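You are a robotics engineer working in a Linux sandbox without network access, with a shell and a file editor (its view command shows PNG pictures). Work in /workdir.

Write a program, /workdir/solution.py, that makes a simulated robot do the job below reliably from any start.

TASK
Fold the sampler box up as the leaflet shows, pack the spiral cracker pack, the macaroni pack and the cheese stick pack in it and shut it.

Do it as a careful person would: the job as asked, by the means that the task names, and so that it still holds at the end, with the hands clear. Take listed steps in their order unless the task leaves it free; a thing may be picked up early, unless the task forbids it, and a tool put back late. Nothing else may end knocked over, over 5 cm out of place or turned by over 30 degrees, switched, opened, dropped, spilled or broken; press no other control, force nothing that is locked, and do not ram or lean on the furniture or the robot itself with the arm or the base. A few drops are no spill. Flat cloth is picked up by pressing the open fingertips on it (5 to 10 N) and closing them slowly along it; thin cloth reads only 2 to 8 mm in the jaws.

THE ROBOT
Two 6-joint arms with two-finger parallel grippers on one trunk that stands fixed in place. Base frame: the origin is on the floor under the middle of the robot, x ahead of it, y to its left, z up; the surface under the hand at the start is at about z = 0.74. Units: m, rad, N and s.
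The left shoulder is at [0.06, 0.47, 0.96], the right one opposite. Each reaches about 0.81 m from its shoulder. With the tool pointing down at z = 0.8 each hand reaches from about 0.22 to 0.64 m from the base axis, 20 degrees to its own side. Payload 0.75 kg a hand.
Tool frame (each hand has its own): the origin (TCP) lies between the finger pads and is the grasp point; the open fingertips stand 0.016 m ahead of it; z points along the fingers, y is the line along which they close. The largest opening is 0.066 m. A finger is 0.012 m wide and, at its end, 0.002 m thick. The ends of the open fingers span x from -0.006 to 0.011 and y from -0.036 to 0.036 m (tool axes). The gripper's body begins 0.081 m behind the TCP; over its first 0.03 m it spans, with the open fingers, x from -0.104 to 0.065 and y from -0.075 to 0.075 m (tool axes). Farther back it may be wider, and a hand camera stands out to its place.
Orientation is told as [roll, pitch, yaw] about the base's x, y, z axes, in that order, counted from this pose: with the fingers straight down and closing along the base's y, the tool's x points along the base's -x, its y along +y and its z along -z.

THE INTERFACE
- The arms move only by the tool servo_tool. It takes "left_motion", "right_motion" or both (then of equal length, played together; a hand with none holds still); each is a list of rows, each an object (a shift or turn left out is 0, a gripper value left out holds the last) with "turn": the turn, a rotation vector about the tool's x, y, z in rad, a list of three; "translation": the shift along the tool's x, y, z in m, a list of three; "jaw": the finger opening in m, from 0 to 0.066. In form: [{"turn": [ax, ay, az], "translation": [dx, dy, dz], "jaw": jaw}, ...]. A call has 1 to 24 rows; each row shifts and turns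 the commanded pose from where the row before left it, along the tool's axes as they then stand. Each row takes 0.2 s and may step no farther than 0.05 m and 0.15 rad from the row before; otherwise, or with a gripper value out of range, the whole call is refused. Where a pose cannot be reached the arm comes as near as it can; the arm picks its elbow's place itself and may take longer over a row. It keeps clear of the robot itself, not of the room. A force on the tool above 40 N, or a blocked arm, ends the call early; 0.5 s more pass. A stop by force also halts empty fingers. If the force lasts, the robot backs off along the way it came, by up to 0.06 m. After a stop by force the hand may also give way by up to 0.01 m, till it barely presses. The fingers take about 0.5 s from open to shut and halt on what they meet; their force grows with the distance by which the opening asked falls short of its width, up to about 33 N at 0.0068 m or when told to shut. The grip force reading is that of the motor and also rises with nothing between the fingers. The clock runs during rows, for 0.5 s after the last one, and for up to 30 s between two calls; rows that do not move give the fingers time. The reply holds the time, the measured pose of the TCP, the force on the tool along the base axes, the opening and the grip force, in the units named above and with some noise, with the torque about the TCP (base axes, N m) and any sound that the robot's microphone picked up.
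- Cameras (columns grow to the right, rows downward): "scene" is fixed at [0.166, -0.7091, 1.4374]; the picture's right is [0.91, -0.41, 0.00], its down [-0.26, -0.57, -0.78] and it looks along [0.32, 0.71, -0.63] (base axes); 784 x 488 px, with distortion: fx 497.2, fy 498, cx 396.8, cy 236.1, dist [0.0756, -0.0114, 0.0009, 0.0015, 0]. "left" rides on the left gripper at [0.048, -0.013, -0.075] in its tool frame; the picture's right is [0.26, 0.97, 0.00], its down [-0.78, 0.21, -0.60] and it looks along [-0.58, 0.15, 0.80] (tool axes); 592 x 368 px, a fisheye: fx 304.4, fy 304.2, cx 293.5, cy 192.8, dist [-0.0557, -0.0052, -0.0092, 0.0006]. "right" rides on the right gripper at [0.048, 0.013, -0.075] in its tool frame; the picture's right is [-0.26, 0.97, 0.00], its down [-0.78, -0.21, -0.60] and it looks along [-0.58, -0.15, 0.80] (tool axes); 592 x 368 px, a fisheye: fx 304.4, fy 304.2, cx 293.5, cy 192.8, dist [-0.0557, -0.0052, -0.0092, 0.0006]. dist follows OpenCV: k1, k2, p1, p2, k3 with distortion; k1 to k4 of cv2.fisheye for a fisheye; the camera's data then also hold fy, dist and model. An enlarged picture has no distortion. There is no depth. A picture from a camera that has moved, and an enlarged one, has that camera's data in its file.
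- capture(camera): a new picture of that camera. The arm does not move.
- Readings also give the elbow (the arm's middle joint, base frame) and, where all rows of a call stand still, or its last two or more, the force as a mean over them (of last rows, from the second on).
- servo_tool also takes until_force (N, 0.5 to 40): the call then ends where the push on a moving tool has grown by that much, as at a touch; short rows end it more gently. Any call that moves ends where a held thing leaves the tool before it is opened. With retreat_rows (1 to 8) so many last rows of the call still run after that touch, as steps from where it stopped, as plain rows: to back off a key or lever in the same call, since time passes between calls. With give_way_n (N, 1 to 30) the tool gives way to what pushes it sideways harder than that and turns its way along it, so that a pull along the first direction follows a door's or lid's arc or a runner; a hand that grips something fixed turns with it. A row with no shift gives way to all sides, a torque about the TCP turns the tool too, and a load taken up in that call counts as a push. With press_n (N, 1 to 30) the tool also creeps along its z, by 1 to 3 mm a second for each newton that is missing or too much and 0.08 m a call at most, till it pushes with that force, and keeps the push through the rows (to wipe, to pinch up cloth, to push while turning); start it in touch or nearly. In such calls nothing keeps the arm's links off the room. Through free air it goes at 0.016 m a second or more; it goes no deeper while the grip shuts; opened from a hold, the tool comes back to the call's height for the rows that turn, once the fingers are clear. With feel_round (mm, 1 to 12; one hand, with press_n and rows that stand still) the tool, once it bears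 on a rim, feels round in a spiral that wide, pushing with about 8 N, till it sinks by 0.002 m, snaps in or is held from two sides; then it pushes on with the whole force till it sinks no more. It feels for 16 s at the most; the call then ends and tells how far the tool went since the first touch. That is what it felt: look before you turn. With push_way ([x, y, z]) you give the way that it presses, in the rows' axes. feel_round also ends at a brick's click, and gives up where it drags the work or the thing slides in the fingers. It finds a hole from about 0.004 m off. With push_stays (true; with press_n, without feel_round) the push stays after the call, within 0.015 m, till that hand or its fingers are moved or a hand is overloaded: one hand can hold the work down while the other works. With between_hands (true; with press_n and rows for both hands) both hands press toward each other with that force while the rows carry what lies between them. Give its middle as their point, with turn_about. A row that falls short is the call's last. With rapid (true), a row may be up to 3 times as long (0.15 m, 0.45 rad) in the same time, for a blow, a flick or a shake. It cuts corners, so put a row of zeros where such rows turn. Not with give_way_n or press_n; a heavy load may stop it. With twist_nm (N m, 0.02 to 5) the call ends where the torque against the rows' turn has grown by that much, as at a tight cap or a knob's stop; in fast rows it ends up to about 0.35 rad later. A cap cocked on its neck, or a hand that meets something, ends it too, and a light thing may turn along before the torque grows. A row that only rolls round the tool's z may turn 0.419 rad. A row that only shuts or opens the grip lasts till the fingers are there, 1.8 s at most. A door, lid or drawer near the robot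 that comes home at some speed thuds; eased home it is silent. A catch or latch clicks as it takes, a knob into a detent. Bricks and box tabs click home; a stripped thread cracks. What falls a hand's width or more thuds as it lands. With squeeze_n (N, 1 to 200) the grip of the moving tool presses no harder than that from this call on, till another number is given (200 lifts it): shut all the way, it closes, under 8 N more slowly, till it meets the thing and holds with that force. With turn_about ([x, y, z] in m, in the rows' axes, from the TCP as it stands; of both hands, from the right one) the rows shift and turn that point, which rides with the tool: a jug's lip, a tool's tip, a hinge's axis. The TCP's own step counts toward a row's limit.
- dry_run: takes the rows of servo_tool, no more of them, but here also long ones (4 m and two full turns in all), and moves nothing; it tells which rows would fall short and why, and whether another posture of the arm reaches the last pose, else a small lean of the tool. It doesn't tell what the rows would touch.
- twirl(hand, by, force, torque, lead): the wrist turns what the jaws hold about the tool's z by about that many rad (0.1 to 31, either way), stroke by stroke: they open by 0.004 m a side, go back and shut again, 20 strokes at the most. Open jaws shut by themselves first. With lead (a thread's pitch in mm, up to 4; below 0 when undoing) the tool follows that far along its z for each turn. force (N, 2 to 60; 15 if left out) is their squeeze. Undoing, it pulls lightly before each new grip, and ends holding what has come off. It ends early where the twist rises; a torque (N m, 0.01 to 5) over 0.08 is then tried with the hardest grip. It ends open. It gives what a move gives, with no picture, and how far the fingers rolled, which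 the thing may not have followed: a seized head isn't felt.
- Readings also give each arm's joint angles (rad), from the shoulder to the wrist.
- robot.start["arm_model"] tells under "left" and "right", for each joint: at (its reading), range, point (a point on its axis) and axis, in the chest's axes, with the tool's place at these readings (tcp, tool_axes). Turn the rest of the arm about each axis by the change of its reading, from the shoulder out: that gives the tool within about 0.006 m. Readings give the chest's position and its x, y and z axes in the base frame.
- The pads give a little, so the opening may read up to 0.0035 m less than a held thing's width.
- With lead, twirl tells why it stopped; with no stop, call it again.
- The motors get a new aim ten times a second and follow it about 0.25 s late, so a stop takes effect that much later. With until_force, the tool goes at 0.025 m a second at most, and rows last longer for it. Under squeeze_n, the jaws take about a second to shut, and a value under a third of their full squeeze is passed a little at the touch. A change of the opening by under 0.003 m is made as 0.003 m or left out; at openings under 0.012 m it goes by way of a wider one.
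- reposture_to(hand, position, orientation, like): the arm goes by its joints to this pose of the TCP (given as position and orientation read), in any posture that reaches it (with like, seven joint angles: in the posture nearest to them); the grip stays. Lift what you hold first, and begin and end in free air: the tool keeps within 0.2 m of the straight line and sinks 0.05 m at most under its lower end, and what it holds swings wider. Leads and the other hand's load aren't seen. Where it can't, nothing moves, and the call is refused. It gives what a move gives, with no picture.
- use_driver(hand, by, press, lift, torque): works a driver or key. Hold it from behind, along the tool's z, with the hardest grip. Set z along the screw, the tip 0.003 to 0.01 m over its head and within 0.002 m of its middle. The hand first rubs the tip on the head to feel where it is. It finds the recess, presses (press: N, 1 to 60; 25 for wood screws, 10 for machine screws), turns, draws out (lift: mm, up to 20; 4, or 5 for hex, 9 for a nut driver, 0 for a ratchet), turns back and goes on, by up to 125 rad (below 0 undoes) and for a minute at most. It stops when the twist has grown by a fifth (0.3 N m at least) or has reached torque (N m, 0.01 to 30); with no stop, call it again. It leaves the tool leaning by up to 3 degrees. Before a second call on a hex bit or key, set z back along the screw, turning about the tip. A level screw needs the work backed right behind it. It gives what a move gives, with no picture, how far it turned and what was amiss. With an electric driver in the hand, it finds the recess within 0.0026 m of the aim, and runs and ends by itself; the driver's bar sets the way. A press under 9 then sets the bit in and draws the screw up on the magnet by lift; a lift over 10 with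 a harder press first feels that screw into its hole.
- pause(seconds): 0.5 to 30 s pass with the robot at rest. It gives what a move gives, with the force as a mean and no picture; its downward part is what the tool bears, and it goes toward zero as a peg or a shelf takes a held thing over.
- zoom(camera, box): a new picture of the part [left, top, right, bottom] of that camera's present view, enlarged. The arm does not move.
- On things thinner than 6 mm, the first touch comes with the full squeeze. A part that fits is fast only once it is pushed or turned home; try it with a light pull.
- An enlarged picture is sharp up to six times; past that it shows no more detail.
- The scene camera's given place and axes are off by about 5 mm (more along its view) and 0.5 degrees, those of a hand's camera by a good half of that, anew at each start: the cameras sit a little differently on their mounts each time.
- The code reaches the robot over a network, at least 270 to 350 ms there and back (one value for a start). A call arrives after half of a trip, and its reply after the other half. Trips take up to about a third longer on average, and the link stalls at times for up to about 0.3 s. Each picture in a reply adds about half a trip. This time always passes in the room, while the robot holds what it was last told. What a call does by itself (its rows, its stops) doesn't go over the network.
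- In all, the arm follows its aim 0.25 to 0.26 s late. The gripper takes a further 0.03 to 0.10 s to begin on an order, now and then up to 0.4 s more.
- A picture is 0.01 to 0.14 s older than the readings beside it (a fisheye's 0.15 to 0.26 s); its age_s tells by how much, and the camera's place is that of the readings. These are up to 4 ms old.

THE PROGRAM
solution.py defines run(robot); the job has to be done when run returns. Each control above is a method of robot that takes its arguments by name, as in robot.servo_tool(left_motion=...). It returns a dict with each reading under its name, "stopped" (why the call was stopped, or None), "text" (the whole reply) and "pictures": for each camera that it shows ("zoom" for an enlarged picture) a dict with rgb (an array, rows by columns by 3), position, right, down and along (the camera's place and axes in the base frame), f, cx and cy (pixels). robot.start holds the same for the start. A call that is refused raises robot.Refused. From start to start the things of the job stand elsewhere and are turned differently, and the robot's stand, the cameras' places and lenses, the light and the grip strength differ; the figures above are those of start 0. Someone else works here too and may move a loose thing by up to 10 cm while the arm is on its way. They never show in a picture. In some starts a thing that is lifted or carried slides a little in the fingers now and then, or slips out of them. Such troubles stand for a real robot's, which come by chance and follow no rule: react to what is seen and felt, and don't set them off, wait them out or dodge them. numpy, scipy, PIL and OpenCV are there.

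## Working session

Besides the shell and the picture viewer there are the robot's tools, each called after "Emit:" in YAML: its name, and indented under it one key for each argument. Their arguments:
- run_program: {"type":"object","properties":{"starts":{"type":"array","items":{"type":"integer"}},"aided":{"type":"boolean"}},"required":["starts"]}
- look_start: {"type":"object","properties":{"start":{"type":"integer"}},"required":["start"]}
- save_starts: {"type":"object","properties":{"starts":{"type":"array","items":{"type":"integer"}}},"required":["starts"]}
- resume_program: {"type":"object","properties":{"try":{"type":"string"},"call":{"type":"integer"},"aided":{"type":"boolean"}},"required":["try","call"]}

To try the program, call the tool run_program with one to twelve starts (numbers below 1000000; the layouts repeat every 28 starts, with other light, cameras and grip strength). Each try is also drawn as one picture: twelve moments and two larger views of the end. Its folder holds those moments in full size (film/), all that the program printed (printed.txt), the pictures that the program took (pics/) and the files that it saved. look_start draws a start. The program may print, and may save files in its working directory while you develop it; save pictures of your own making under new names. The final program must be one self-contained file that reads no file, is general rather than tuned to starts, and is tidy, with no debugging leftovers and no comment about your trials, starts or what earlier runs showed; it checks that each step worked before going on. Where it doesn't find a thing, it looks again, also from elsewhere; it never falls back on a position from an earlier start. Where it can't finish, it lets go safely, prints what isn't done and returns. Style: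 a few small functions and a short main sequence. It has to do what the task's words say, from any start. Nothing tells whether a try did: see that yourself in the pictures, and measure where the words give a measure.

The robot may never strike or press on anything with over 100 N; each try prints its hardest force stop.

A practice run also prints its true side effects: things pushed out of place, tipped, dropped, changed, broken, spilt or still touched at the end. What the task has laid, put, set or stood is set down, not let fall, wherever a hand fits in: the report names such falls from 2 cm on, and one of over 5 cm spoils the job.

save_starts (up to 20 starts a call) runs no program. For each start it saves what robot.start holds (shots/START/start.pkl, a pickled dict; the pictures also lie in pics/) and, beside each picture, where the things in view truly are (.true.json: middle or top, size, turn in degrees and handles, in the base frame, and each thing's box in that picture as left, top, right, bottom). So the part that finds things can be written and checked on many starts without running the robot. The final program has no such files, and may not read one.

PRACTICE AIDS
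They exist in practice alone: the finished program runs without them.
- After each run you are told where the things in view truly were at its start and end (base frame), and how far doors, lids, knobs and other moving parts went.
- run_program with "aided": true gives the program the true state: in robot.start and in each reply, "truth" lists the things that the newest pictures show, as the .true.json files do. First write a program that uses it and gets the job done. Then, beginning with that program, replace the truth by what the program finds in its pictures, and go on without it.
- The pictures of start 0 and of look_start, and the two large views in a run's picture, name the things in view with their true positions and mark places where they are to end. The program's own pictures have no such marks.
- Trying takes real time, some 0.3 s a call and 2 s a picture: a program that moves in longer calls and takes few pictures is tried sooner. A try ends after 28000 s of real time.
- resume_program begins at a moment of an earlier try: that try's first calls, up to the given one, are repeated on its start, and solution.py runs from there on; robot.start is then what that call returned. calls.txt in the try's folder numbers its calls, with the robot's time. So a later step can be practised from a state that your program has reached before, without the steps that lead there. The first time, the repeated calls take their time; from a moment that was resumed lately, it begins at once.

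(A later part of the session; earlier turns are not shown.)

```bash
cd /workdir && cat src/3_vision.py
```

```text
# ---------------------------------------------------------------------------------------------- pictures

CARD = vec(0.27, -0.17)  # the card's chroma less the table's
WHITE = vec(0.1, 0.08)
ERROR_SPREAD = np.repeat([0.06, 0.004, 0.01, 0.003, 0.002, 0.005], [6, 3, 2, 1, 3, 3])


def chroma(rgb):
    """Log red and blue over green, which shading leaves unchanged."""
    rgb = rgb.astype(np.float32) + 1
    return np.log(rgb[..., [0, 2]] / rgb[..., 1:2])


def table_colour(rgb):
    """The table's chroma and brightness, from a picture that shows both table and card."""
    rgb = cv2.blur(rgb, (5, 5))
    rgb = rgb[(rgb[..., 1] > 70) & (rgb.max(2) < 245)]
    tints = chroma(rgb)
    counts, reds, blues = np.histogram2d(*tints.T, bins=100, range=[[-0.4, 0.6], [-0.8, 0.2]])
    counts = cv2.GaussianBlur(counts, (0, 0), 1.5)
    pairs = counts[:-27, 17:] * np.sqrt(counts[27:, :-17])
    i, j = np.unravel_index(pairs.argmax(), pairs.shape)
    distance = norm(tints - vec(reds[i], blues[j + 17]) - 0.005, axis=1)
    return np.median(np.c_[tints, rgb[:, 1]][distance < max(0.04, distance.min() + 0.01)], 0)


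def sample(image, pixels):
    flat = pixels.reshape(-1, 2).astype(np.float32)
    rows = np.resize(flat, (len(flat) // 1000 + 1, 1000, 2))
    return cv2.remap(image, rows, None, cv2.INTER_LINEAR).ravel()[:len(flat)].reshape(pixels.shape[:-1])


def shrunk(mask, pixels):
    """A mask shrunk or, for a negative number, grown by that many pixels."""
    return (cv2.erode if pixels > 0 else cv2.dilate)(mask, np.ones((2 * abs(pixels) + 1,) * 2, np.uint8))


class View:
    """A new picture from an arm's camera or, with no arm, from the scene camera."""

    def __init__(self, rig, arm=None):
        name = arm.name if arm else 'scene'
        self.lens = rig.robot.capture(camera=name)['pictures'][name]
        self.arm, self.rgb = arm, self.lens['rgb']
        self.given = rigid(self.lens['position'], np.transpose([self.lens[k] for k in ('right', 'down', 'along')]))
        if arm:
            self.q, self.mount = arm.q, inv(arm.reading) @ self.given
        self.pose = self.camera(arm.errors if arm else np.zeros(6))
        self.blank_out(rig)
        self.paint(rig.colours[name] if name in rig.colours else table_colour(self.rgb))

    def blank_out(self, rig):
        """Blacken the table's wooden rim and a pack in the hand, which could pass for card or for table."""
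        keep = np.ones_like(self.rgb)
        if self.arm and self.arm.load is not None:
            outline = cv2.convexHull(np.int32(self.project(apply(self.arm.tip(), self.arm.load))))
            keep = shrunk(cv2.fillConvexPoly(keep, outline, (0, 0, 0)), 8)
        if rig.colours:
            sides = self.project(grid(rig.edge + vec(-0.007, 0.006), np.linspace(*rig.ends, 130), [TABLE])[:, :, 0])
            cv2.fillPoly(keep, [np.int32(np.round(np.r_[sides[0], sides[1, ::-1]]))], (0, 0, 0))
        self.rgb = self.rgb * keep

    def camera(self, errors):
        if self.arm is None:
            return nudge(self.given, errors)
        return self.arm.forward(self.q, errors)[0] @ nudge(self.mount, errors[12:])

    def paint(self, colour):
        """Work out where the picture shows card, table and other lit things."""
        smooth, green = cv2.blur(self.rgb, (3, 3)), self.rgb[..., 1].astype(np.float32)
        tint, share = chroma(smooth) - colour[:2], CARD / (CARD @ CARD)
        along, across = tint @ share, np.abs(tint @ unit(vec(-CARD[1], CARD[0])))
        self.colour, self.tint, self.bright = colour, tint, smooth[..., 1] / colour[2]
        self.card = ((np.abs(along - 1.15) < 0.5) & (across < 0.1) & (self.bright > 0.25)).astype(np.float32)
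        self.table = ((np.abs(along) < 0.3) & (across < 0.08) & (self.bright > 0.35)).astype(np.float32)
        self.white = (norm(tint - WHITE, axis=2) < 0.15) & (self.bright > 0.8)
        count, parts = cv2.connectedComponents(np.uint8(shrunk(np.maximum(self.table, self.white), 1)))
        open_table = np.bincount(parts[shrunk(self.table, 4) > 0], minlength=count) > 200
        self.backdrop = shrunk(np.float32(open_table[parts]), -1)  # the table and the leaflet, but no label or logo
        self.green = cv2.GaussianBlur(green, (0, 0), 0.7)
        self.brown = cv2.GaussianBlur(((chroma(self.rgb) - colour[:2]) @ share * green).astype(np.float32), (0, 0), 0.7)

    def project(self, points, pose=None):
        pose, k = self.pose if pose is None else pose, self.lens['dist']
        x, y, z = np.moveaxis(apply(inv(pose), points), -1, 0)
        r = np.hypot(x, y) + 1e-12
        if self.lens['model'] == 'fisheye':
            angle = np.minimum(np.arctan2(r, z), 1.4)
            scale = angle * np.polyval([k[3], k[2], k[1], k[0], 1], angle ** 2) / r
            x, y = x * scale, y * scale
        else:
            x, y = x / np.maximum(z, r / 2), y / np.maximum(z, r / 2)
            r2 = x * x + y * y
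            scale = np.polyval([k[4], k[1], k[0], 1], r2)
            x, y = (x * scale + 2 * k[2] * x * y + k[3] * (r2 + 2 * x * x),
                    y * scale + 2 * k[3] * x * y + k[2] * (r2 + 2 * y * y))
        return np.stack([self.lens['f'] * x + self.lens['cx'], self.lens['fy'] * y + self.lens['cy']], -1)

    def millimetre(self, points):
        """How many pixels a millimetre takes up at each of these points."""
        return self.lens['f'] * 0.001 / norm(points - self.pose[:3, 3], axis=1, keepdims=True)

    def at(self, image, points):
        return sample(image, self.project(points))

    def shadow(self, place, angles, names):
        """Where the picture would show these panels."""
        mask = np.zeros(self.green.shape, np.uint8)
        for name in names:
            for face in (0, 3):
                pixels = self.project(apply(panel_pose(place, angles, name), RIMS[name][0] + face * Z))
                cv2.fillPoly(mask, [np.round(pixels * 16).astype(np.int32)], 1, shift=4)
        return mask.astype(np.float32)

    def contour(self, place, angles, names):
        """Those points of these panels' rims that have no card behind them, with their tangents and panels."""
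        behind, points, tangents, owners = self.shadow(place, angles, PANELS), [], [], []
        for name in names:
            T, (flat, normals, clear) = panel_pose(place, angles, name), RIMS[name]
            eye = apply(inv(T), self.pose[:3, 3])
            cut_shows = ((eye - flat) * normals).sum(1, keepdims=True) > 0
            P = apply(T, flat + Z * (1.5 + np.sign(eye[2] - 1.5) * (1.5 - 2 * cut_shows)))
            N = normals @ T[:3, :3].T * 1000
            along = np.cross(T[:3, 2] * 1000, N)
            pixels, outward, _ = self.edge_frames(P, along, N)
            free = sum(sample(behind, pixels + outward * (2 + self.millimetre(P) * d)) for d in (3, 6)) == 0
            keep = clear & free & ((pixels > 12) & (pixels + 12 < self.green.shape[::-1])).all(1)
            points += list(P[keep])
            tangents += list(np.c_[along, N][keep])
            owners += [name] * keep.sum()
        return np.reshape(points, (-1, 3)), np.reshape(tangents, (-1, 6)), np.array(owners)

    def edge_frames(self, points, tangents, normals):
        """Edge points in the picture, with unit vectors across (outward) and along the edge."""
        pixels = self.project(points)
        along = self.project(points + tangents * 1e-3) - pixels
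        along /= norm(along, axis=1)[:, None] + 1e-9
        across = along[:, ::-1] * (1, -1)
        outward = self.project(points + normals * 1e-3) - pixels
        return pixels, across * np.sign((across * outward).sum(1))[:, None], along

    def edges(self, points, directions, reach):
        """Where card ends near each point: the pixels, their outward normals, and which were found."""
        pixels, outward, along = self.edge_frames(points, directions[:, :3], directions[:, 3:])
        offsets = np.arange(-reach - 8, reach + 8.1, 0.5)
        lines = pixels[:, None] + outward[:, None] * offsets[:, None]
        brown = sum(sample(self.brown, lines + along[:, None] * k) for k in (-1, 0, 1)) / 3
        green = sample(self.green, lines)
        share, i = brown / np.maximum(green, 30), np.arange(16, len(offsets) - 16)
        card = (np.abs(share[:, i - 6] - 1.05) < 0.4) & (np.abs(share[:, i - 12] - 1.05) < 0.4) & (green[:, i - 8] > 35)
        table = (share[:, i + 12] < 0.45) & (np.maximum(green[:, i + 12], green[:, i + 16]) > 0.62 * green[:, i - 8])
        drop = brown[:, i - 2] - brown[:, i + 2]
        score = drop * (card & table) * (1 - 0.3 * np.abs(offsets[i]) / reach)
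        n, best = np.arange(len(points)), np.clip(score.argmax(1), 1, len(i) - 2)
        before, peak, after = (drop[n, best + k] for k in (-1, 0, 1))
        offset = offsets[i][best] + 0.5 * np.clip((before - after) / (2 * (before - 2 * peak + after) - 1e-6), -1, 1)
        return pixels + outward * offset[:, None], outward, score[n, best] > 0.2 * green[n, i[best] - 8] + 1


def jacobian(function, x, step=1e-5):
    value = function(x)
    return value, np.column_stack([(function(x + e * step) - value) / step for e in np.eye(len(x))])


def robust_fit(misses, x, prior, reach, noise):
    """Least squares with outliers: the parameters, the data's information on them, and the misses that are left."""
    for turn in range(5):
        miss, J = jacobian(misses, x)
        scale = max(0.4, reach * 0.7 ** turn)
        weight = 1 / (max(scale, noise) * (1 + (miss / scale) ** 2)) ** 2
        information = J.T @ (J * weight[:, None])
        x = x - np.linalg.solve(information + np.diag(prior ** -2), J.T @ (weight * miss) + x / prior ** 2)
    return x, information, misses(x)


def best_run(scores):
    """The sum, start and end of the stretch of scores that has the greatest sum."""
    total = np.r_[0, np.cumsum(scores)]
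    end = np.argmax(total - np.minimum.accumulate(total))
    start = np.argmin(total[:end + 1])
    return total[end] - total[start], start, end - 1


def measure_table(rig, views):
    """Find the table's near edge and its ends, and the foot of the leaflet that stands on it."""
    xs, ys = np.arange(0.1, 0.95, 0.002), np.arange(-0.8, 0.8, 0.004)
    cells = grid(xs, ys, [TABLE])[:, :, 0]
    table = sum(view.at(view.table, cells) for view in views)
    near = np.convolve(np.minimum(table.sum(1), 40) - 20, np.ones(220), 'valid').argmax()
    right = np.convolve(np.minimum(table[near:near + 220], 2).sum(0), np.ones(325), 'valid').argmax()
    rig.edge, rig.ends = xs[near], (ys[right], ys[right + 324])
    top = np.minimum(1, table + sum(view.at(view.card, cells) for view in views))
    _, right, left, foot = max(best_run(top[i - 4] - top[i + 4] - 0.4) + (i,) for i in range(near + 150, near + 200))
    rig.leaflet = xs[foot], ys[right], ys[left]


def rough_place(views, place, angles, reach, turns):
    """The place, within reach of a given one and at one of these turns, at which the box best covers the card."""
    size, eye, best = 0.004, views[0].pose[:3, 3], []
    steps = np.arange(-int(reach / size) - 95, int(reach / size) + 96) * size
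    cells = grid(place[0] + steps, place[1] + steps, [TABLE + 0.003])[:, :, 0]
    votes = sum(view.at(view.card - view.backdrop, cells) for view in views)
    for yaw in place[2] + radians(turns):
        shape = np.zeros((191, 191), np.float32)
        for name in PANELS:
            rays = apply(panel_pose((*place[:2], yaw), angles, name), RIMS[name][0]) - eye
            outline = (eye + rays * (TABLE - eye[2]) / np.minimum(rays[:, 2:], -0.03))[:, :2] - place[:2]
            cv2.fillPoly(shape, [np.round((outline[:, ::-1] / size + 95) * 16).astype(np.int32)], 1, shift=4)
        match = cv2.matchTemplate(votes, 2 * shape - shrunk(shape, -8), cv2.TM_CCORR)
        best.append((match.max(), *cells[95:-95, 95:-95].reshape(-1, 3)[match.argmax(), :2], yaw))
    return vec(*max(best)[1:])


def fit_camera(rig, view, reaches, spread=(0.02, 0.1)):
    """The camera's pose in the flat blank's frame, as its outline gives it, and that pose's weight; or None."""
    for reach in reaches:
        points, directions, _ = view.contour(rig.place, rig.angles, PANELS)
        if len(points) < 25:
            return None
        pixels, outward, found = view.edges(points, directions, reach)
        if found.sum() < 25:
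            return None
        misses = lambda x: ((view.project(points, nudge(view.pose, x)) - pixels) * outward).sum(1)[found]
        step, information, left = robust_fit(misses, np.zeros(6), np.repeat(spread, 3), reach / 5, 0.4)
        view.pose = nudge(view.pose, step)
    if (np.abs(left) < 0.8).sum() < max(25, 0.6 * len(left)):
        return None
    R = np.kron(np.eye(2), rig.box[:3, :3])
    scatter = inv(information / 3 + np.diag(np.repeat(spread, 3) ** -2) / 100) + np.diag(np.repeat([2e-4, 1e-3], 3) ** 2)
    return inv(rig.box) @ view.pose, R.T @ inv(scatter) @ R


def adjust(rig, fits):
    """Find the arms' errors and the blank's place that best explain the fitted camera poses; return the misfits."""
    slots = {rig.left: np.arange(18), rig.right: np.arange(18, 36), None: np.arange(36, 42)}
    prior = np.diag(np.r_[ERROR_SPREAD, ERROR_SPREAD, [0.007] * 6, [1e3] * 3] ** -2)
    x, misfits = np.r_[rig.left.errors, rig.right.errors, np.zeros(6), rig.place], {}
    for turn in range(6):
        H, gradient = prior.copy(), prior @ x
        for view, (pose, weight) in fits.items():
            used = np.r_[slots[view.arm], 42:45]
            miss, J = jacobian(lambda y: gap(inv(lying(y[-3:])) @ view.camera(y[:-3]), pose), x[used], 1e-6)
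            misfits[view] = miss @ weight @ miss
            weight = weight / (1 + misfits[view] / (20 * 10 ** max(0, 3 - turn)))
            H[np.ix_(used, used)] += J.T @ weight @ J
            gradient[used] += J.T @ weight @ miss
        x = x - np.linalg.solve(H, gradient)
    rig.left.errors, rig.right.errors, rig.place = x[:18], x[18:36], x[42:]
    for view in fits:
        view.pose = view.camera(x[slots[view.arm]])
    return misfits


def search_angles(views, place, angles, doubts):
    """The crease angles, within their doubts, at which the box best covers the card that the views show."""
    found = dict(angles)
    for name in [name for name in CREASES if doubts[name] > 5] * 2:
        moving = [panel for panel in PANELS if name in chain(panel)]
        still = set(PANELS).difference(moving)
        votes = [(view.card - view.backdrop) * (1 - view.shadow(place, found, still)) for view in views]

        def score(option):
            shadows = [view.shadow(place, option, moving) for view in views]
            return sum(map(np.vdot, votes, shadows)) - 10 * abs(option[name] - angles[name])

        tried = range(-48 if 'ear' in name else 0, 115, 3)
        options = [{**found, name: angle} for angle in tried if abs(angle - angles[name]) < 3 * doubts[name]]
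        if name == 'back wall' and doubts['lid'] > 5:
            options += [{**option, 'lid': angle, 'flap': 56} for option in options for angle in (0, 20, 45)]
        found = max(options, key=score)
    return found


def fit_outline(views, place, angles, names, prior):
    """Fit the place and the creases to the rims of these panels.

    Returns both, the doubts that remain on them, and the number of rim points that lie on edges.
    """
    x = np.zeros(len(prior))
    for reach in (12, 6, 3, 3):
        edges, start = [], x
        for view in views:
            points, directions, owners = view.contour(place, angles, names)
            if len(points):
                size = view.millimetre(points)
                pixels, outward, found = view.edges(points, directions, round(reach * np.median(size)) + 1)
                motions = point_motions(place, angles, points[found], owners[found])
                edges.append((view, points[found], motions, pixels[found], (outward / size)[found]))
        if sum(len(edge[1]) for edge in edges) < 15:
            return place, angles, prior, 0

        def misses(x):
            return np.concatenate([((view.project(points + motions @ (x - start)) - pixels) * outward).sum(1)
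                                   for view, points, motions, pixels, outward in edges])

        x, information, left = robust_fit(misses, start, prior, 0.7 * reach, 0.8)
        place = place + (x - start)[:3]
        angles = {name: angles[name] + turn for name, turn in zip(CREASES, (x - start)[3:])}
    doubts = np.sqrt(np.diag(inv(information + np.diag(prior ** -2))))
    return place, angles, doubts, (np.abs(left) < 1).sum()


def contradiction(views, place, angles):
    """The share of the box's visible outline that has card outside it or the backdrop inside it."""
    wrong = seen = 0
    for view in views:
        shadow = view.shadow(place, angles, PANELS)
        inside, outside = shrunk(shadow, 4) - shrunk(shadow, 9), shrunk(shadow, -9) - shrunk(shadow, -4)
        wrong += np.vdot(inside, view.backdrop) + np.vdot(outside, shrunk(view.card, 3))
        seen += np.vdot(inside + outside, view.backdrop + view.card) / 2
    return wrong / max(seen, 1)


def fit_from(rig, views, place, spread):
    """Fit the box from a first guess at its place: a score, the place, the angles, and the doubts on both."""
    prior = np.r_[spread, spread, 6 * spread, np.clip([rig.doubts[name] for name in CREASES], 1, 6)]
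    sure = [name for name in PANELS if all(rig.doubts.get(crease, 0) <= 5 for crease in chain(name))]
    place = fit_outline(views, place, rig.angles, sure, prior)[0]
    angles = search_angles(views, place, rig.angles, rig.doubts)
    place, angles, doubts, matches = fit_outline(views, place, angles, PANELS, prior)
    wrong = contradiction(views, place, angles)
    DEBUG.append((matches, wrong, place, angles, doubts))
    return matches * (0.12 - wrong) if matches >= 20 else 0, place, angles, doubts


def fit_box(rig, views, guesses, spread):
    """Update the box's place and creases.  Returns the doubt that remains on the place, or None if they don't fit."""
    DEBUG.clear()
    score, place, angles, doubts = max((fit_from(rig, views, guess, spread) for guess in guesses), key=lambda fit: fit[0])
    if score <= 0:
        return None
    rig.place = place
    for name, doubt in zip(CREASES, doubts[3:]):
        if rig.doubts[name] > 1:
            rig.angles[name], rig.doubts[name] = angles[name], max(doubt, 1.5)
    return max(doubts[:3] * (1, 1, 0.15))


DEBUG = []


def point_motions(place, angles, points, owners):
    """How points on the panels move with the box's x, y and yaw and with each crease's angle."""
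    motions = [np.tile(U, (len(points), 1)), np.tile(V, (len(points), 1)), np.cross(Z, points - lying(place)[:3, 3])]
    for name in CREASES:
        (_, point, axis, _), T = PANELS[name], panel_pose(place, angles, name)
        turned = np.cross(T[:3, :3] @ vec(*axis, 0) * 1000, points - apply(T, vec(*point, 1.5))) * radians(1)
        motions.append(turned * np.array([name in chain(owner) for owner in owners])[:, None])
    return np.stack(motions, -1)


def label_templates(size):
    """Templates, in cells of that many millimetres, for a label's band, its white patch and its surroundings."""
    u, v = np.meshgrid(np.arange(-18, 19, size), np.arange(-51, 52, size), indexing='ij')
    band, patch = np.abs(v) < 24, (np.abs(u) < 16.5) & (np.abs(v - 12.5) < 8.5)
    near = np.abs(v) < 33
    share = lambda mask: mask.astype(np.float32) / mask.sum()
    return share(band & ~patch) - share(patch | near & ~band) / 2, share(patch) - share(near & ~patch) / 2, share(~band)


def fit_pack(rig, view, name, near=None):
    """The pose of a pack, by the label on its top, or None if the view does not show it, or not near a given pose."""
    colour, slack, brightest = LABELS[name]
    band = (norm(view.tint - colour, axis=2) < slack) & (0.12 < view.bright) & (view.bright < brightest)
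    masks = np.float32([band, view.white, (norm(view.tint, axis=2) > 0.8) & ~band])
    eye = view.pose[:3, 3]
    place = (*eye[:2], 0) if near is None else (*near[:2, 3], np.arctan2(near[1, 0], near[0, 0]))
    for size, reach, turns in ((3, 300, np.arange(0, 360, 10)), (1, 60, np.arange(-9, 10, 1.5)))[near is not None:]:
        cells, best = grid(*[np.arange(-reach, reach + 1, size) / 1000] * 2, [0])[:, :, 0], []
        for yaw in place[2] + radians(turns):
            points = apply(lying((*place[:2], yaw), 0.028), cells)
            pixels = view.project(points)
            coloured, white, foreign = (cv2.filter2D(sample(mask, pixels), -1, template, borderType=0).clip(0)
                                        for mask, template in zip(masks, label_templates(size)))
            steep = near is not None or norm(points - eye, axis=2) < 1.6 * (eye[2] - TABLE - 0.028)
            on_table = (np.abs(points[..., :2] - (rig.edge + 0.22, np.mean(rig.ends))) < (0.2, 0.605)).all(-1)
            score = (np.sqrt(coloured * white) - 3 * foreign) * (steep & on_table)
            best.append((score.max(), *points.reshape(-1, 3)[score.argmax(), :2], yaw))
        score, *place = max(best)
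    DEBUG[:] = score, lying(place)
    return lying(place) if score > 0.56 else None
```

```bash
cd /workdir && cat src/4_moves.py
```

```text
# ---------------------------------------------------------------------------------------------- looking

def viewpoint(arm, eye, target, roll):
    """The hand pose that has its camera at eye, with target in sight just beyond the fingertips."""
    gaze = axes(unit(vec(-0.44, 0.11 * arm.side, 0.9)), vec(0.26 * arm.side, 0.97, 0))
    R = axes(unit(target - eye), spin(roll) @ V) @ gaze.T
    return rigid(eye + R @ vec(-0.048, 0.013 * arm.side, 0.075 + TIP), R)


def look(arm, eye, target):
    """A view of target from eye or, where the arm does not get there, from nearer its own side."""
    lift(arm)
    things = arm.rig.things()
    for share in (0, 0.15, 0.3, 0.5):
        spot = eye + share * (vec(0.33, 0.4 * arm.side, 1.05) - eye)
        poses = [viewpoint(arm, spot, target, roll) for roll in range(-180, 180, 30)]
        postures = [(arm.at_ease(T, 0.025, things=things), T) for T in poses]
        options = [(np.abs(q - arm.aim).max(), T) for q, T in postures if q is not None]
        if options:
            arm.travel(min(options, key=lambda option: option[0])[1], 66 if arm.load is None else None)
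            break
    return View(arm.rig, arm)


def inspect(arm, eye=(0, 0, 250), target=(0, -30, 0)):
    """Look at the box, also from elsewhere, till its place is known."""
    rig, views, guess = arm.rig, [], arm.rig.place
    for aside in ((0, 0, 0), (-90, 40 * arm.side, 20), (60, 90 * arm.side, 0), (-40, -60 * arm.side, 60)):
        view = look(arm, *apply(lying(guess), np.array([vec(*eye) + aside, target]) / 1000))
        guess = rough_place([view], rig.place, rig.angles, 0.13, np.arange(-30, 31, 5))
        guess = rough_place([view], guess, rig.angles, 0.04, np.arange(-6, 7, 2))
        doubt = fit_box(rig, views + [view], (rig.place, guess), 0.01)
        if doubt is None:
            views = []
        elif doubt < 0.0016:
            return
        else:
            views, guess = views + [view], rig.place
    rig.expect({name: rig.angles[name] for name in CREASES if rig.doubts[name] and name != 'wall top'})
    raise Trouble('the box cannot be made out')


def locate(arm):
    """Follow the box's small shifts from where the hand is, or else from above."""
    rig, believed, here = arm.rig, arm.rig.place, arm.tip(arm.aim)
    jaw = np.clip(arm.width, 0, 66) if arm.load is None else None
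    if fit_box(rig, [View(rig, arm)], [rig.place], 0.0025) is None:
        inspect(arm)
        arm.travel(moved(here, max(0, 70 - 1000 * (here[2, 3] - TABLE))), jaw)
    require(np.abs((rig.place - believed) * (1, 1, 0.2)).max() < 0.012, 'the box has moved')


def check(arm, name, rest, eye, target, slack=22):
    """See that a crease has come to rest at about that angle."""
    inspect(arm, eye, target)
    require(abs(arm.rig.angles[name] - rest) < slack, f'the {name} stands at {arm.rig.angles[name]:.0f} degrees')
    arm.rig.expect({name: rest}, 1)


def calibration_poses(arm):
    """Eight views of the blank from postures that differ as much as they can."""
    rig, random, found = arm.rig, np.random.default_rng(0), []
    for _ in range(1500):
        target = apply(rig.box, random.uniform((-0.03, -0.05, 0), (0.03, 0.08, 0)) - 0.12 * V * (arm.side < 0))
        eye = target + random.uniform((-0.2, -0.05, 0.17), (0.08, 0.25, 0.27)) * (1, arm.side, 1)
        T = viewpoint(arm, eye, target, random.uniform(-100, 100))
        q = arm.at_ease(T, 0.035) if T[2, 2] < -0.45 and T[2, 3] > TABLE + 0.075 else None
        if q is not None and abs(q[3]) < 1.3 and len(found) < 100:
            found.append((q * (2, 2, 1.5, 1.5, 1.5, 0.6), T))
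        if len(found) == 100:
            break
    require(len(found) >= 8, 'the blank lies out of reach')
    chosen = [max(found, key=lambda option: option[1][2, 3])]
    while len(chosen) < 8:
        chosen.append(max(found, key=lambda option: min(norm(option[0] - q) for q, _ in chosen)))
    return [T for _, T in chosen]


def survey(rig):
    """Find the blank and the table, and calibrate both arms and their cameras on the blank's outline."""
    rig.left.errors, rig.right.errors = np.zeros((2, 18))
    views = [View(rig), View(rig, rig.left), View(rig, rig.right)]
    rig.play({arm: arm.plan([parked(arm)]) for arm in rig.arms})
    views.append(View(rig))
    rig.place = rough_place(views, vec(0.42, 0.05, 0), rig.angles, 0.32, np.arange(-60, 61, 3))
    measure_table(rig, views)
    rig.leaflet = rig.edge + 0.335, -1, 1
    fits = {}

    def add(view, *reaches):
        fit = fit_camera(rig, view, reaches)
        if fit:
            fits[view] = fit
            adjust(rig, fits)

    for view in views[::3]:
        add(view, 10, 6, 4, 3)
    for arm in rig.arms:
        for T in calibration_poses(arm):
            if arm.posture(T) is not None:
                arm.travel(T, 66)
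                add(View(rig, arm), 40, 25, 15, 8, 4, 3)
        park(arm)
    fits = {view: fit for view in fits for fit in [fit_camera(rig, view, (4, 3, 2), (0.003, 0.015))] if fit}
    misfits = adjust(rig, fits)
    good = {arm: [view for view in fits if view.arm is arm and misfits[view] < 40] for arm in rig.arms}
    require(min(map(len, good.values())) >= 6, 'the views of the blank do not agree')
    last = [View(rig, arm) for arm in rig.arms]
    for view in last:
        rig.colours[view.arm.name] = np.median([other.colour for other in good[view.arm]], 0)
        view.paint(rig.colours[view.arm.name])
    measure_table(rig, [view for view in fits if view.arm] + last)


def find_pack(rig, name):
    """Look where a pack was last seen, then all over the table."""
    spots = [vec(rig.edge + x, y * side, TABLE) for y in (0.35, 0.12, 0.55) for x in (0.24, 0.1) for side in (1, -1)]
    if name in rig.packs:
        last = rig.packs[name][:3, 3]
        spots = [last] + sorted(spots, key=lambda spot: norm(spot - last))
    for spot in spots:
        arm = rig.left if spot[1] > 0 else rig.right
        park(arm.other)
        view = look(arm, spot + vec(-0.05, 0, 0.28), spot)
        found = {pack: fit_pack(rig, view, pack) for pack in LABELS}
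        for pack, T in found.items():
            if T is not None and (pack == name or norm(gap(T, rig.packs.get(pack, T))[:3]) < 0.13):
                rig.packs[pack] = T
        if found[name] is not None:
            return
    raise Trouble(f'the {name} cannot be found')


# ---------------------------------------------------------------------------------------------- handling

def parked(arm):
    return rigid(vec(0.3, 0.42 * arm.side, 1.0), DOWN)


def lift(arm):
    """Stop pushing and rise above the walls."""
    here, arm.holds = arm.tip(), None
    if here[2, 3] < TABLE + 0.08:
        arm.go([here, moved(here, 95 - 1000 * (here[2, 3] - TABLE))])


def park(arm):
    if norm(gap(arm.tip(), parked(arm))[:3]) > 0.05:
        lift(arm)
        arm.travel(parked(arm))


def bear(arm, T, force):
    """Press down at T with about that force; return the push that it takes."""
    push = force - 9
    arm.go([T, (T, None, push)])
    for _ in range(3):
        require(gap(T, arm.tip())[2] < 0.011, 'the fingers find nothing to press on')
        if force - arm.force[2] < 2.5:
            break
        push += min(force - arm.force[2], 8)
        arm.go([(T, None, push)])
    return push


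def press(arm, T, force):
    arm.go([moved(T, 7)])
    arm.settle(2)
    bear(arm, T, force)


def hold(arm, v, slant, jaw=44, z=3.5, force=24):
    """Pin the box to the table with the open fingertips, at v on its centre line."""
    if arm.holds != v:
        spot = lambda: arm.rig.pose((0, v, z), lean(0, slant * arm.side), -U * arm.side)
        lift(arm)
        park(arm.other)
        arm.travel(moved(spot(), 70), jaw)
        locate(arm)
        press(arm, spot(), force)
        arm.holds = v


def close_on(arm, way, squeeze, name, widths=(1, 5)):
    """Shut the jaws along a way, wait till they have stopped, and see that they hold something that wide."""
    arm.go(way, squeeze_n=squeeze)
    for _ in range(3):
        if arm.grip < 2 or arm.width > widths[1]:
            arm.rig.pause(0.6)
    require(widths[0] < arm.width < widths[1], f'the fingers missed the {name}')


def drag_spot(arm, ends):
    """A hand pose in the box's frame, on a panel that still lies flat, that is in reach at both ends of a drag."""
    rig = arm.rig
    if rig.packed:
        rows = [-110] if arm.side > 0 else [-250]
    else:
        rows = (-200, -160, -250) if arm.side < 0 else (160, 110, 40) if rig.angles['front wall'] < 10 else [-10]
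    for roll, v, u in grid((0, 40, -40), rows, (0, 50, -50)).reshape(-1, 3):
        grip = rigid(vec(u, v, 3.5) / 1000, spin(roll) @ axes(lean(0, 15 * arm.side), -U * arm.side))
        if all((T @ grip)[0, 3] > rig.edge + 0.02 and arm.at_ease(moved(T @ grip, z), 0.02, 0) is not None
               for T in ends for z in (0, 70)):
            return grip
    raise Trouble('the box lies out of reach')


def drag(rig, goal):
    """Slide the box to the place goal under a fingertip of each hand."""
    for arm in rig.arms:
        park(arm)
    grips = {arm: drag_spot(arm, (rig.box, lying(goal))) for arm in rig.arms}
    for arm in rig.arms:
        arm.travel(moved(rig.box @ grips[arm], 70), 66)
    locate(rig.right)
    spots = {arm: (rig.box @ grip, lying(goal) @ grip) for arm, grip in grips.items()}
    rig.play({arm: arm.plan([(moved(start, z), 0) for z in (70, 60, 40, 20, 7, 0)] + [(start, 0, 10)])
              for arm, (start, _) in spots.items()}, squeeze_n=200)
    plans = {}
    for arm, (start, end) in spots.items():
        push = np.clip(21 - 0.65 * arm.force[2], 5, 12) * (0.55 * unit(gap(end, start)[:3] + 1e-6) - Z)
        plans[arm] = arm.plan([(start, None, push * Z)] + [(end, None, push)] * 3, 10)
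    rig.place = (rig.place + goal) / 2
    with suppress(Trouble):  # where a finger jams, the box has come only part of the way
        rig.play(plans)
        rig.place = goal
    rig.play({arm: arm.plan([arm.tip(), moved(arm.tip(), 90)]) for arm in rig.arms})
    park(rig.right)
    inspect(rig.left)


def bring_box(rig, nearest=0.372, farthest=0.41, inset=0.04, toward=0, slack=1):
    """See that the box lies square before the robot, its middle between these x and inset from the table's edge.

    Where the edge keeps it far out, it also goes toward the left or right hand, whichever has to reach across.
    """
    nearest = max(nearest, rig.edge + inset)
    farthest = max(farthest, nearest + 0.02)
    middle = (nearest + farthest) / 2
    goal = vec(middle, WORK_Y + toward * max(0, middle - 0.4), 0)
    for _ in range(8):
        if (np.abs(rig.place - goal) < slack * vec(farthest - middle, 0.012, radians(3))).all():
            return
        clear_way(rig, goal)
        drag(rig, goal)
    raise Trouble('the box does not slide into place')


def make_room(rig, end, toward):
    """Bring the box to where a hand fits beside its far or near edge, with table under the fingers."""
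    if end == 'far':
        farthest = min(0.393, rig.leaflet[0] - 0.175)
        bring_box(rig, min(0.372, farthest - 0.02), farthest, toward=1.5)
    else:
        bring_box(rig, 0.397, 0.43, inset=0.088, toward=toward)


class Crease:
    """The moves by which one hand raises a flat panel.  Points are (outward from the hinge, up)."""

    def __init__(self, arm, name, hinge, outward, length, y, slant=0):
        self.arm, self.rig, self.name, self.length = arm, arm.rig, name, length
        self.hinge, self.outward, self.upright = vec(*hinge, 0), outward, axes(lean(0, slant * arm.side), y)

    def outer(self, point, tilt=0, jaw=66):
        """The hand pose with the outer fingertip at point, tilted toward the hinge."""
        R = rotation(np.cross(self.outward, Z) * radians(tilt))
        middle = self.hinge + self.outward * point[0] + Z * point[1] - R @ self.outward * jaw / 2
        return self.rig.box @ rigid(middle / 1000, R @ self.upright)

    def inner(self, point, tilt, jaw):
        return self.outer(vec(*point) + jaw * polar(tilt), tilt, jaw)

    def edge(self, angle, inset=0):
        """A point on the panel's underside, inset from its free edge."""
        return vec(0, 1.5) + polar(angle) * (self.length - inset) + polar(angle - 90) * 1.5

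    def force(self, angle, newtons):
        along, up = polar(angle) * newtons
        return self.rig.box[:3, :3] @ (self.outward * along + Z * up)

    def felt_angle(self):
        T = inv(self.rig.box) @ self.arm.tip()
        finger = 1000 * T[:3, 3] + T[:3, 1] * np.sign(T[:3, 1] @ self.outward) * self.arm.width / 2 - self.hinge
        return np.degrees(np.arctan2(finger[2] - 1.5, finger @ self.outward)) + 1.5

    def pinch(self, top, tilt, inset):
        """Pin the card behind the crease, close the other finger on the panel's edge and roll the edge up."""
        arm, span = self.arm, self.length + inset - 1
        wide = min(66, span + 9)
        at = lambda tilt, jaw, z=0: self.inner((-inset, 3.5 + z), tilt, jaw)
        arm.go([(at(tilt, wide, 20), wide), at(tilt, wide, 7)])
        arm.settle()
        push = bear(arm, at(tilt, wide), 28)
        arm.go([(at(tilt, span + slack), 0, push) for slack in (5, 2, 0, 0, 0)], squeeze_n=12)
        arm.go([(at(t, span - t / 10), 0, push) for t in (0, 3, 6, 10, 15, *range(20, top - 2, 6), top)])
        held, here, wide = arm.width > span - 15 and arm.grip > 2, arm.tip(), min(66, arm.width + 9)
        aside = here[:3, 1] * np.sign(here[:3, 1] @ self.rig.box[:3, :3] @ self.outward) * (wide - arm.width) / 2
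        arm.go([(here, 0, arm.push / 2), (moved(here, 0, aside), wide, 2),
                *[(moved(here, z, aside), wide) for z in (2, 4, 12)], (moved(here, 20, aside), 66)])
        return held

    def break_in(self, tops, inset):
        """Pinch the panel up twice, so that a finger fits under its edge."""
        good = 0
        for tilt in (-2.3, -2.3, -1.5, -3, -2, -1, -2.3):
            good += self.pinch(tops[good], tilt, inset)
            self.rig.expect({self.name: 10 * good}, 5)
            locate(self.arm)
            if good == 2:
                return
        raise Trouble(f'the {self.name} slips out of the pinch')

    def stand_up(self, tops=(24, 30), inset=8):
        """Lead the panel's edge along its arc with the outer finger till it stands upright."""
        arm = self.arm
        arm.travel(self.inner((-7, 70), 0, 66), 66)
        locate(arm)
        if self.rig.angles[self.name] < 28:
            self.break_in(tops, inset)
        start = min(self.rig.angles[self.name], 50)
        under = self.edge(start)[1] - 4 if start < 28 else 14
        arc = [t for t in (*np.arange(start + 4, 55, 5), 60, 70, 80, 90) if t > start]
        if self.rig.angles[self.name] < 62:
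            arm.go([self.outer((self.length + 7, 40), 10), self.outer((self.length + 6, 9))])
            arm.settle()
            approach = self.length + 2, 4.5
        else:
            approach = self.edge(start) + (0, 30)
        self.rig.expect({self.name: 50})
        arm.go([self.outer(approach)] +
               [(self.outer(self.edge(t) - (0, np.interp(t, (55, 80), (under, 16)))), 66, self.force(180, 2 + 2 * (t < 65)))
                for t in (start, start, *arc)])

    def pushing(self, angle, newtons=0):
        return self.outer(self.edge(angle, 13), -4), 66, self.force(angle + 90, newtons)

    def ease_back(self, top):
        self.arm.go([self.pushing(t) for t in np.linspace(top, 95, 4)] +
                    [self.outer(self.edge(80)), self.outer(self.edge(80) + (0, 30))])

    def take_as_handle(self, pose, squeeze):
        """Close the jaws on the upright panel, with the outer finger staying at pose(jaw)."""
        close_on(self.arm, [(pose(jaw), jaw) for jaw in (55, 44, 33, 22, 11, 3, 0, 0, 0)], squeeze, self.name)
```

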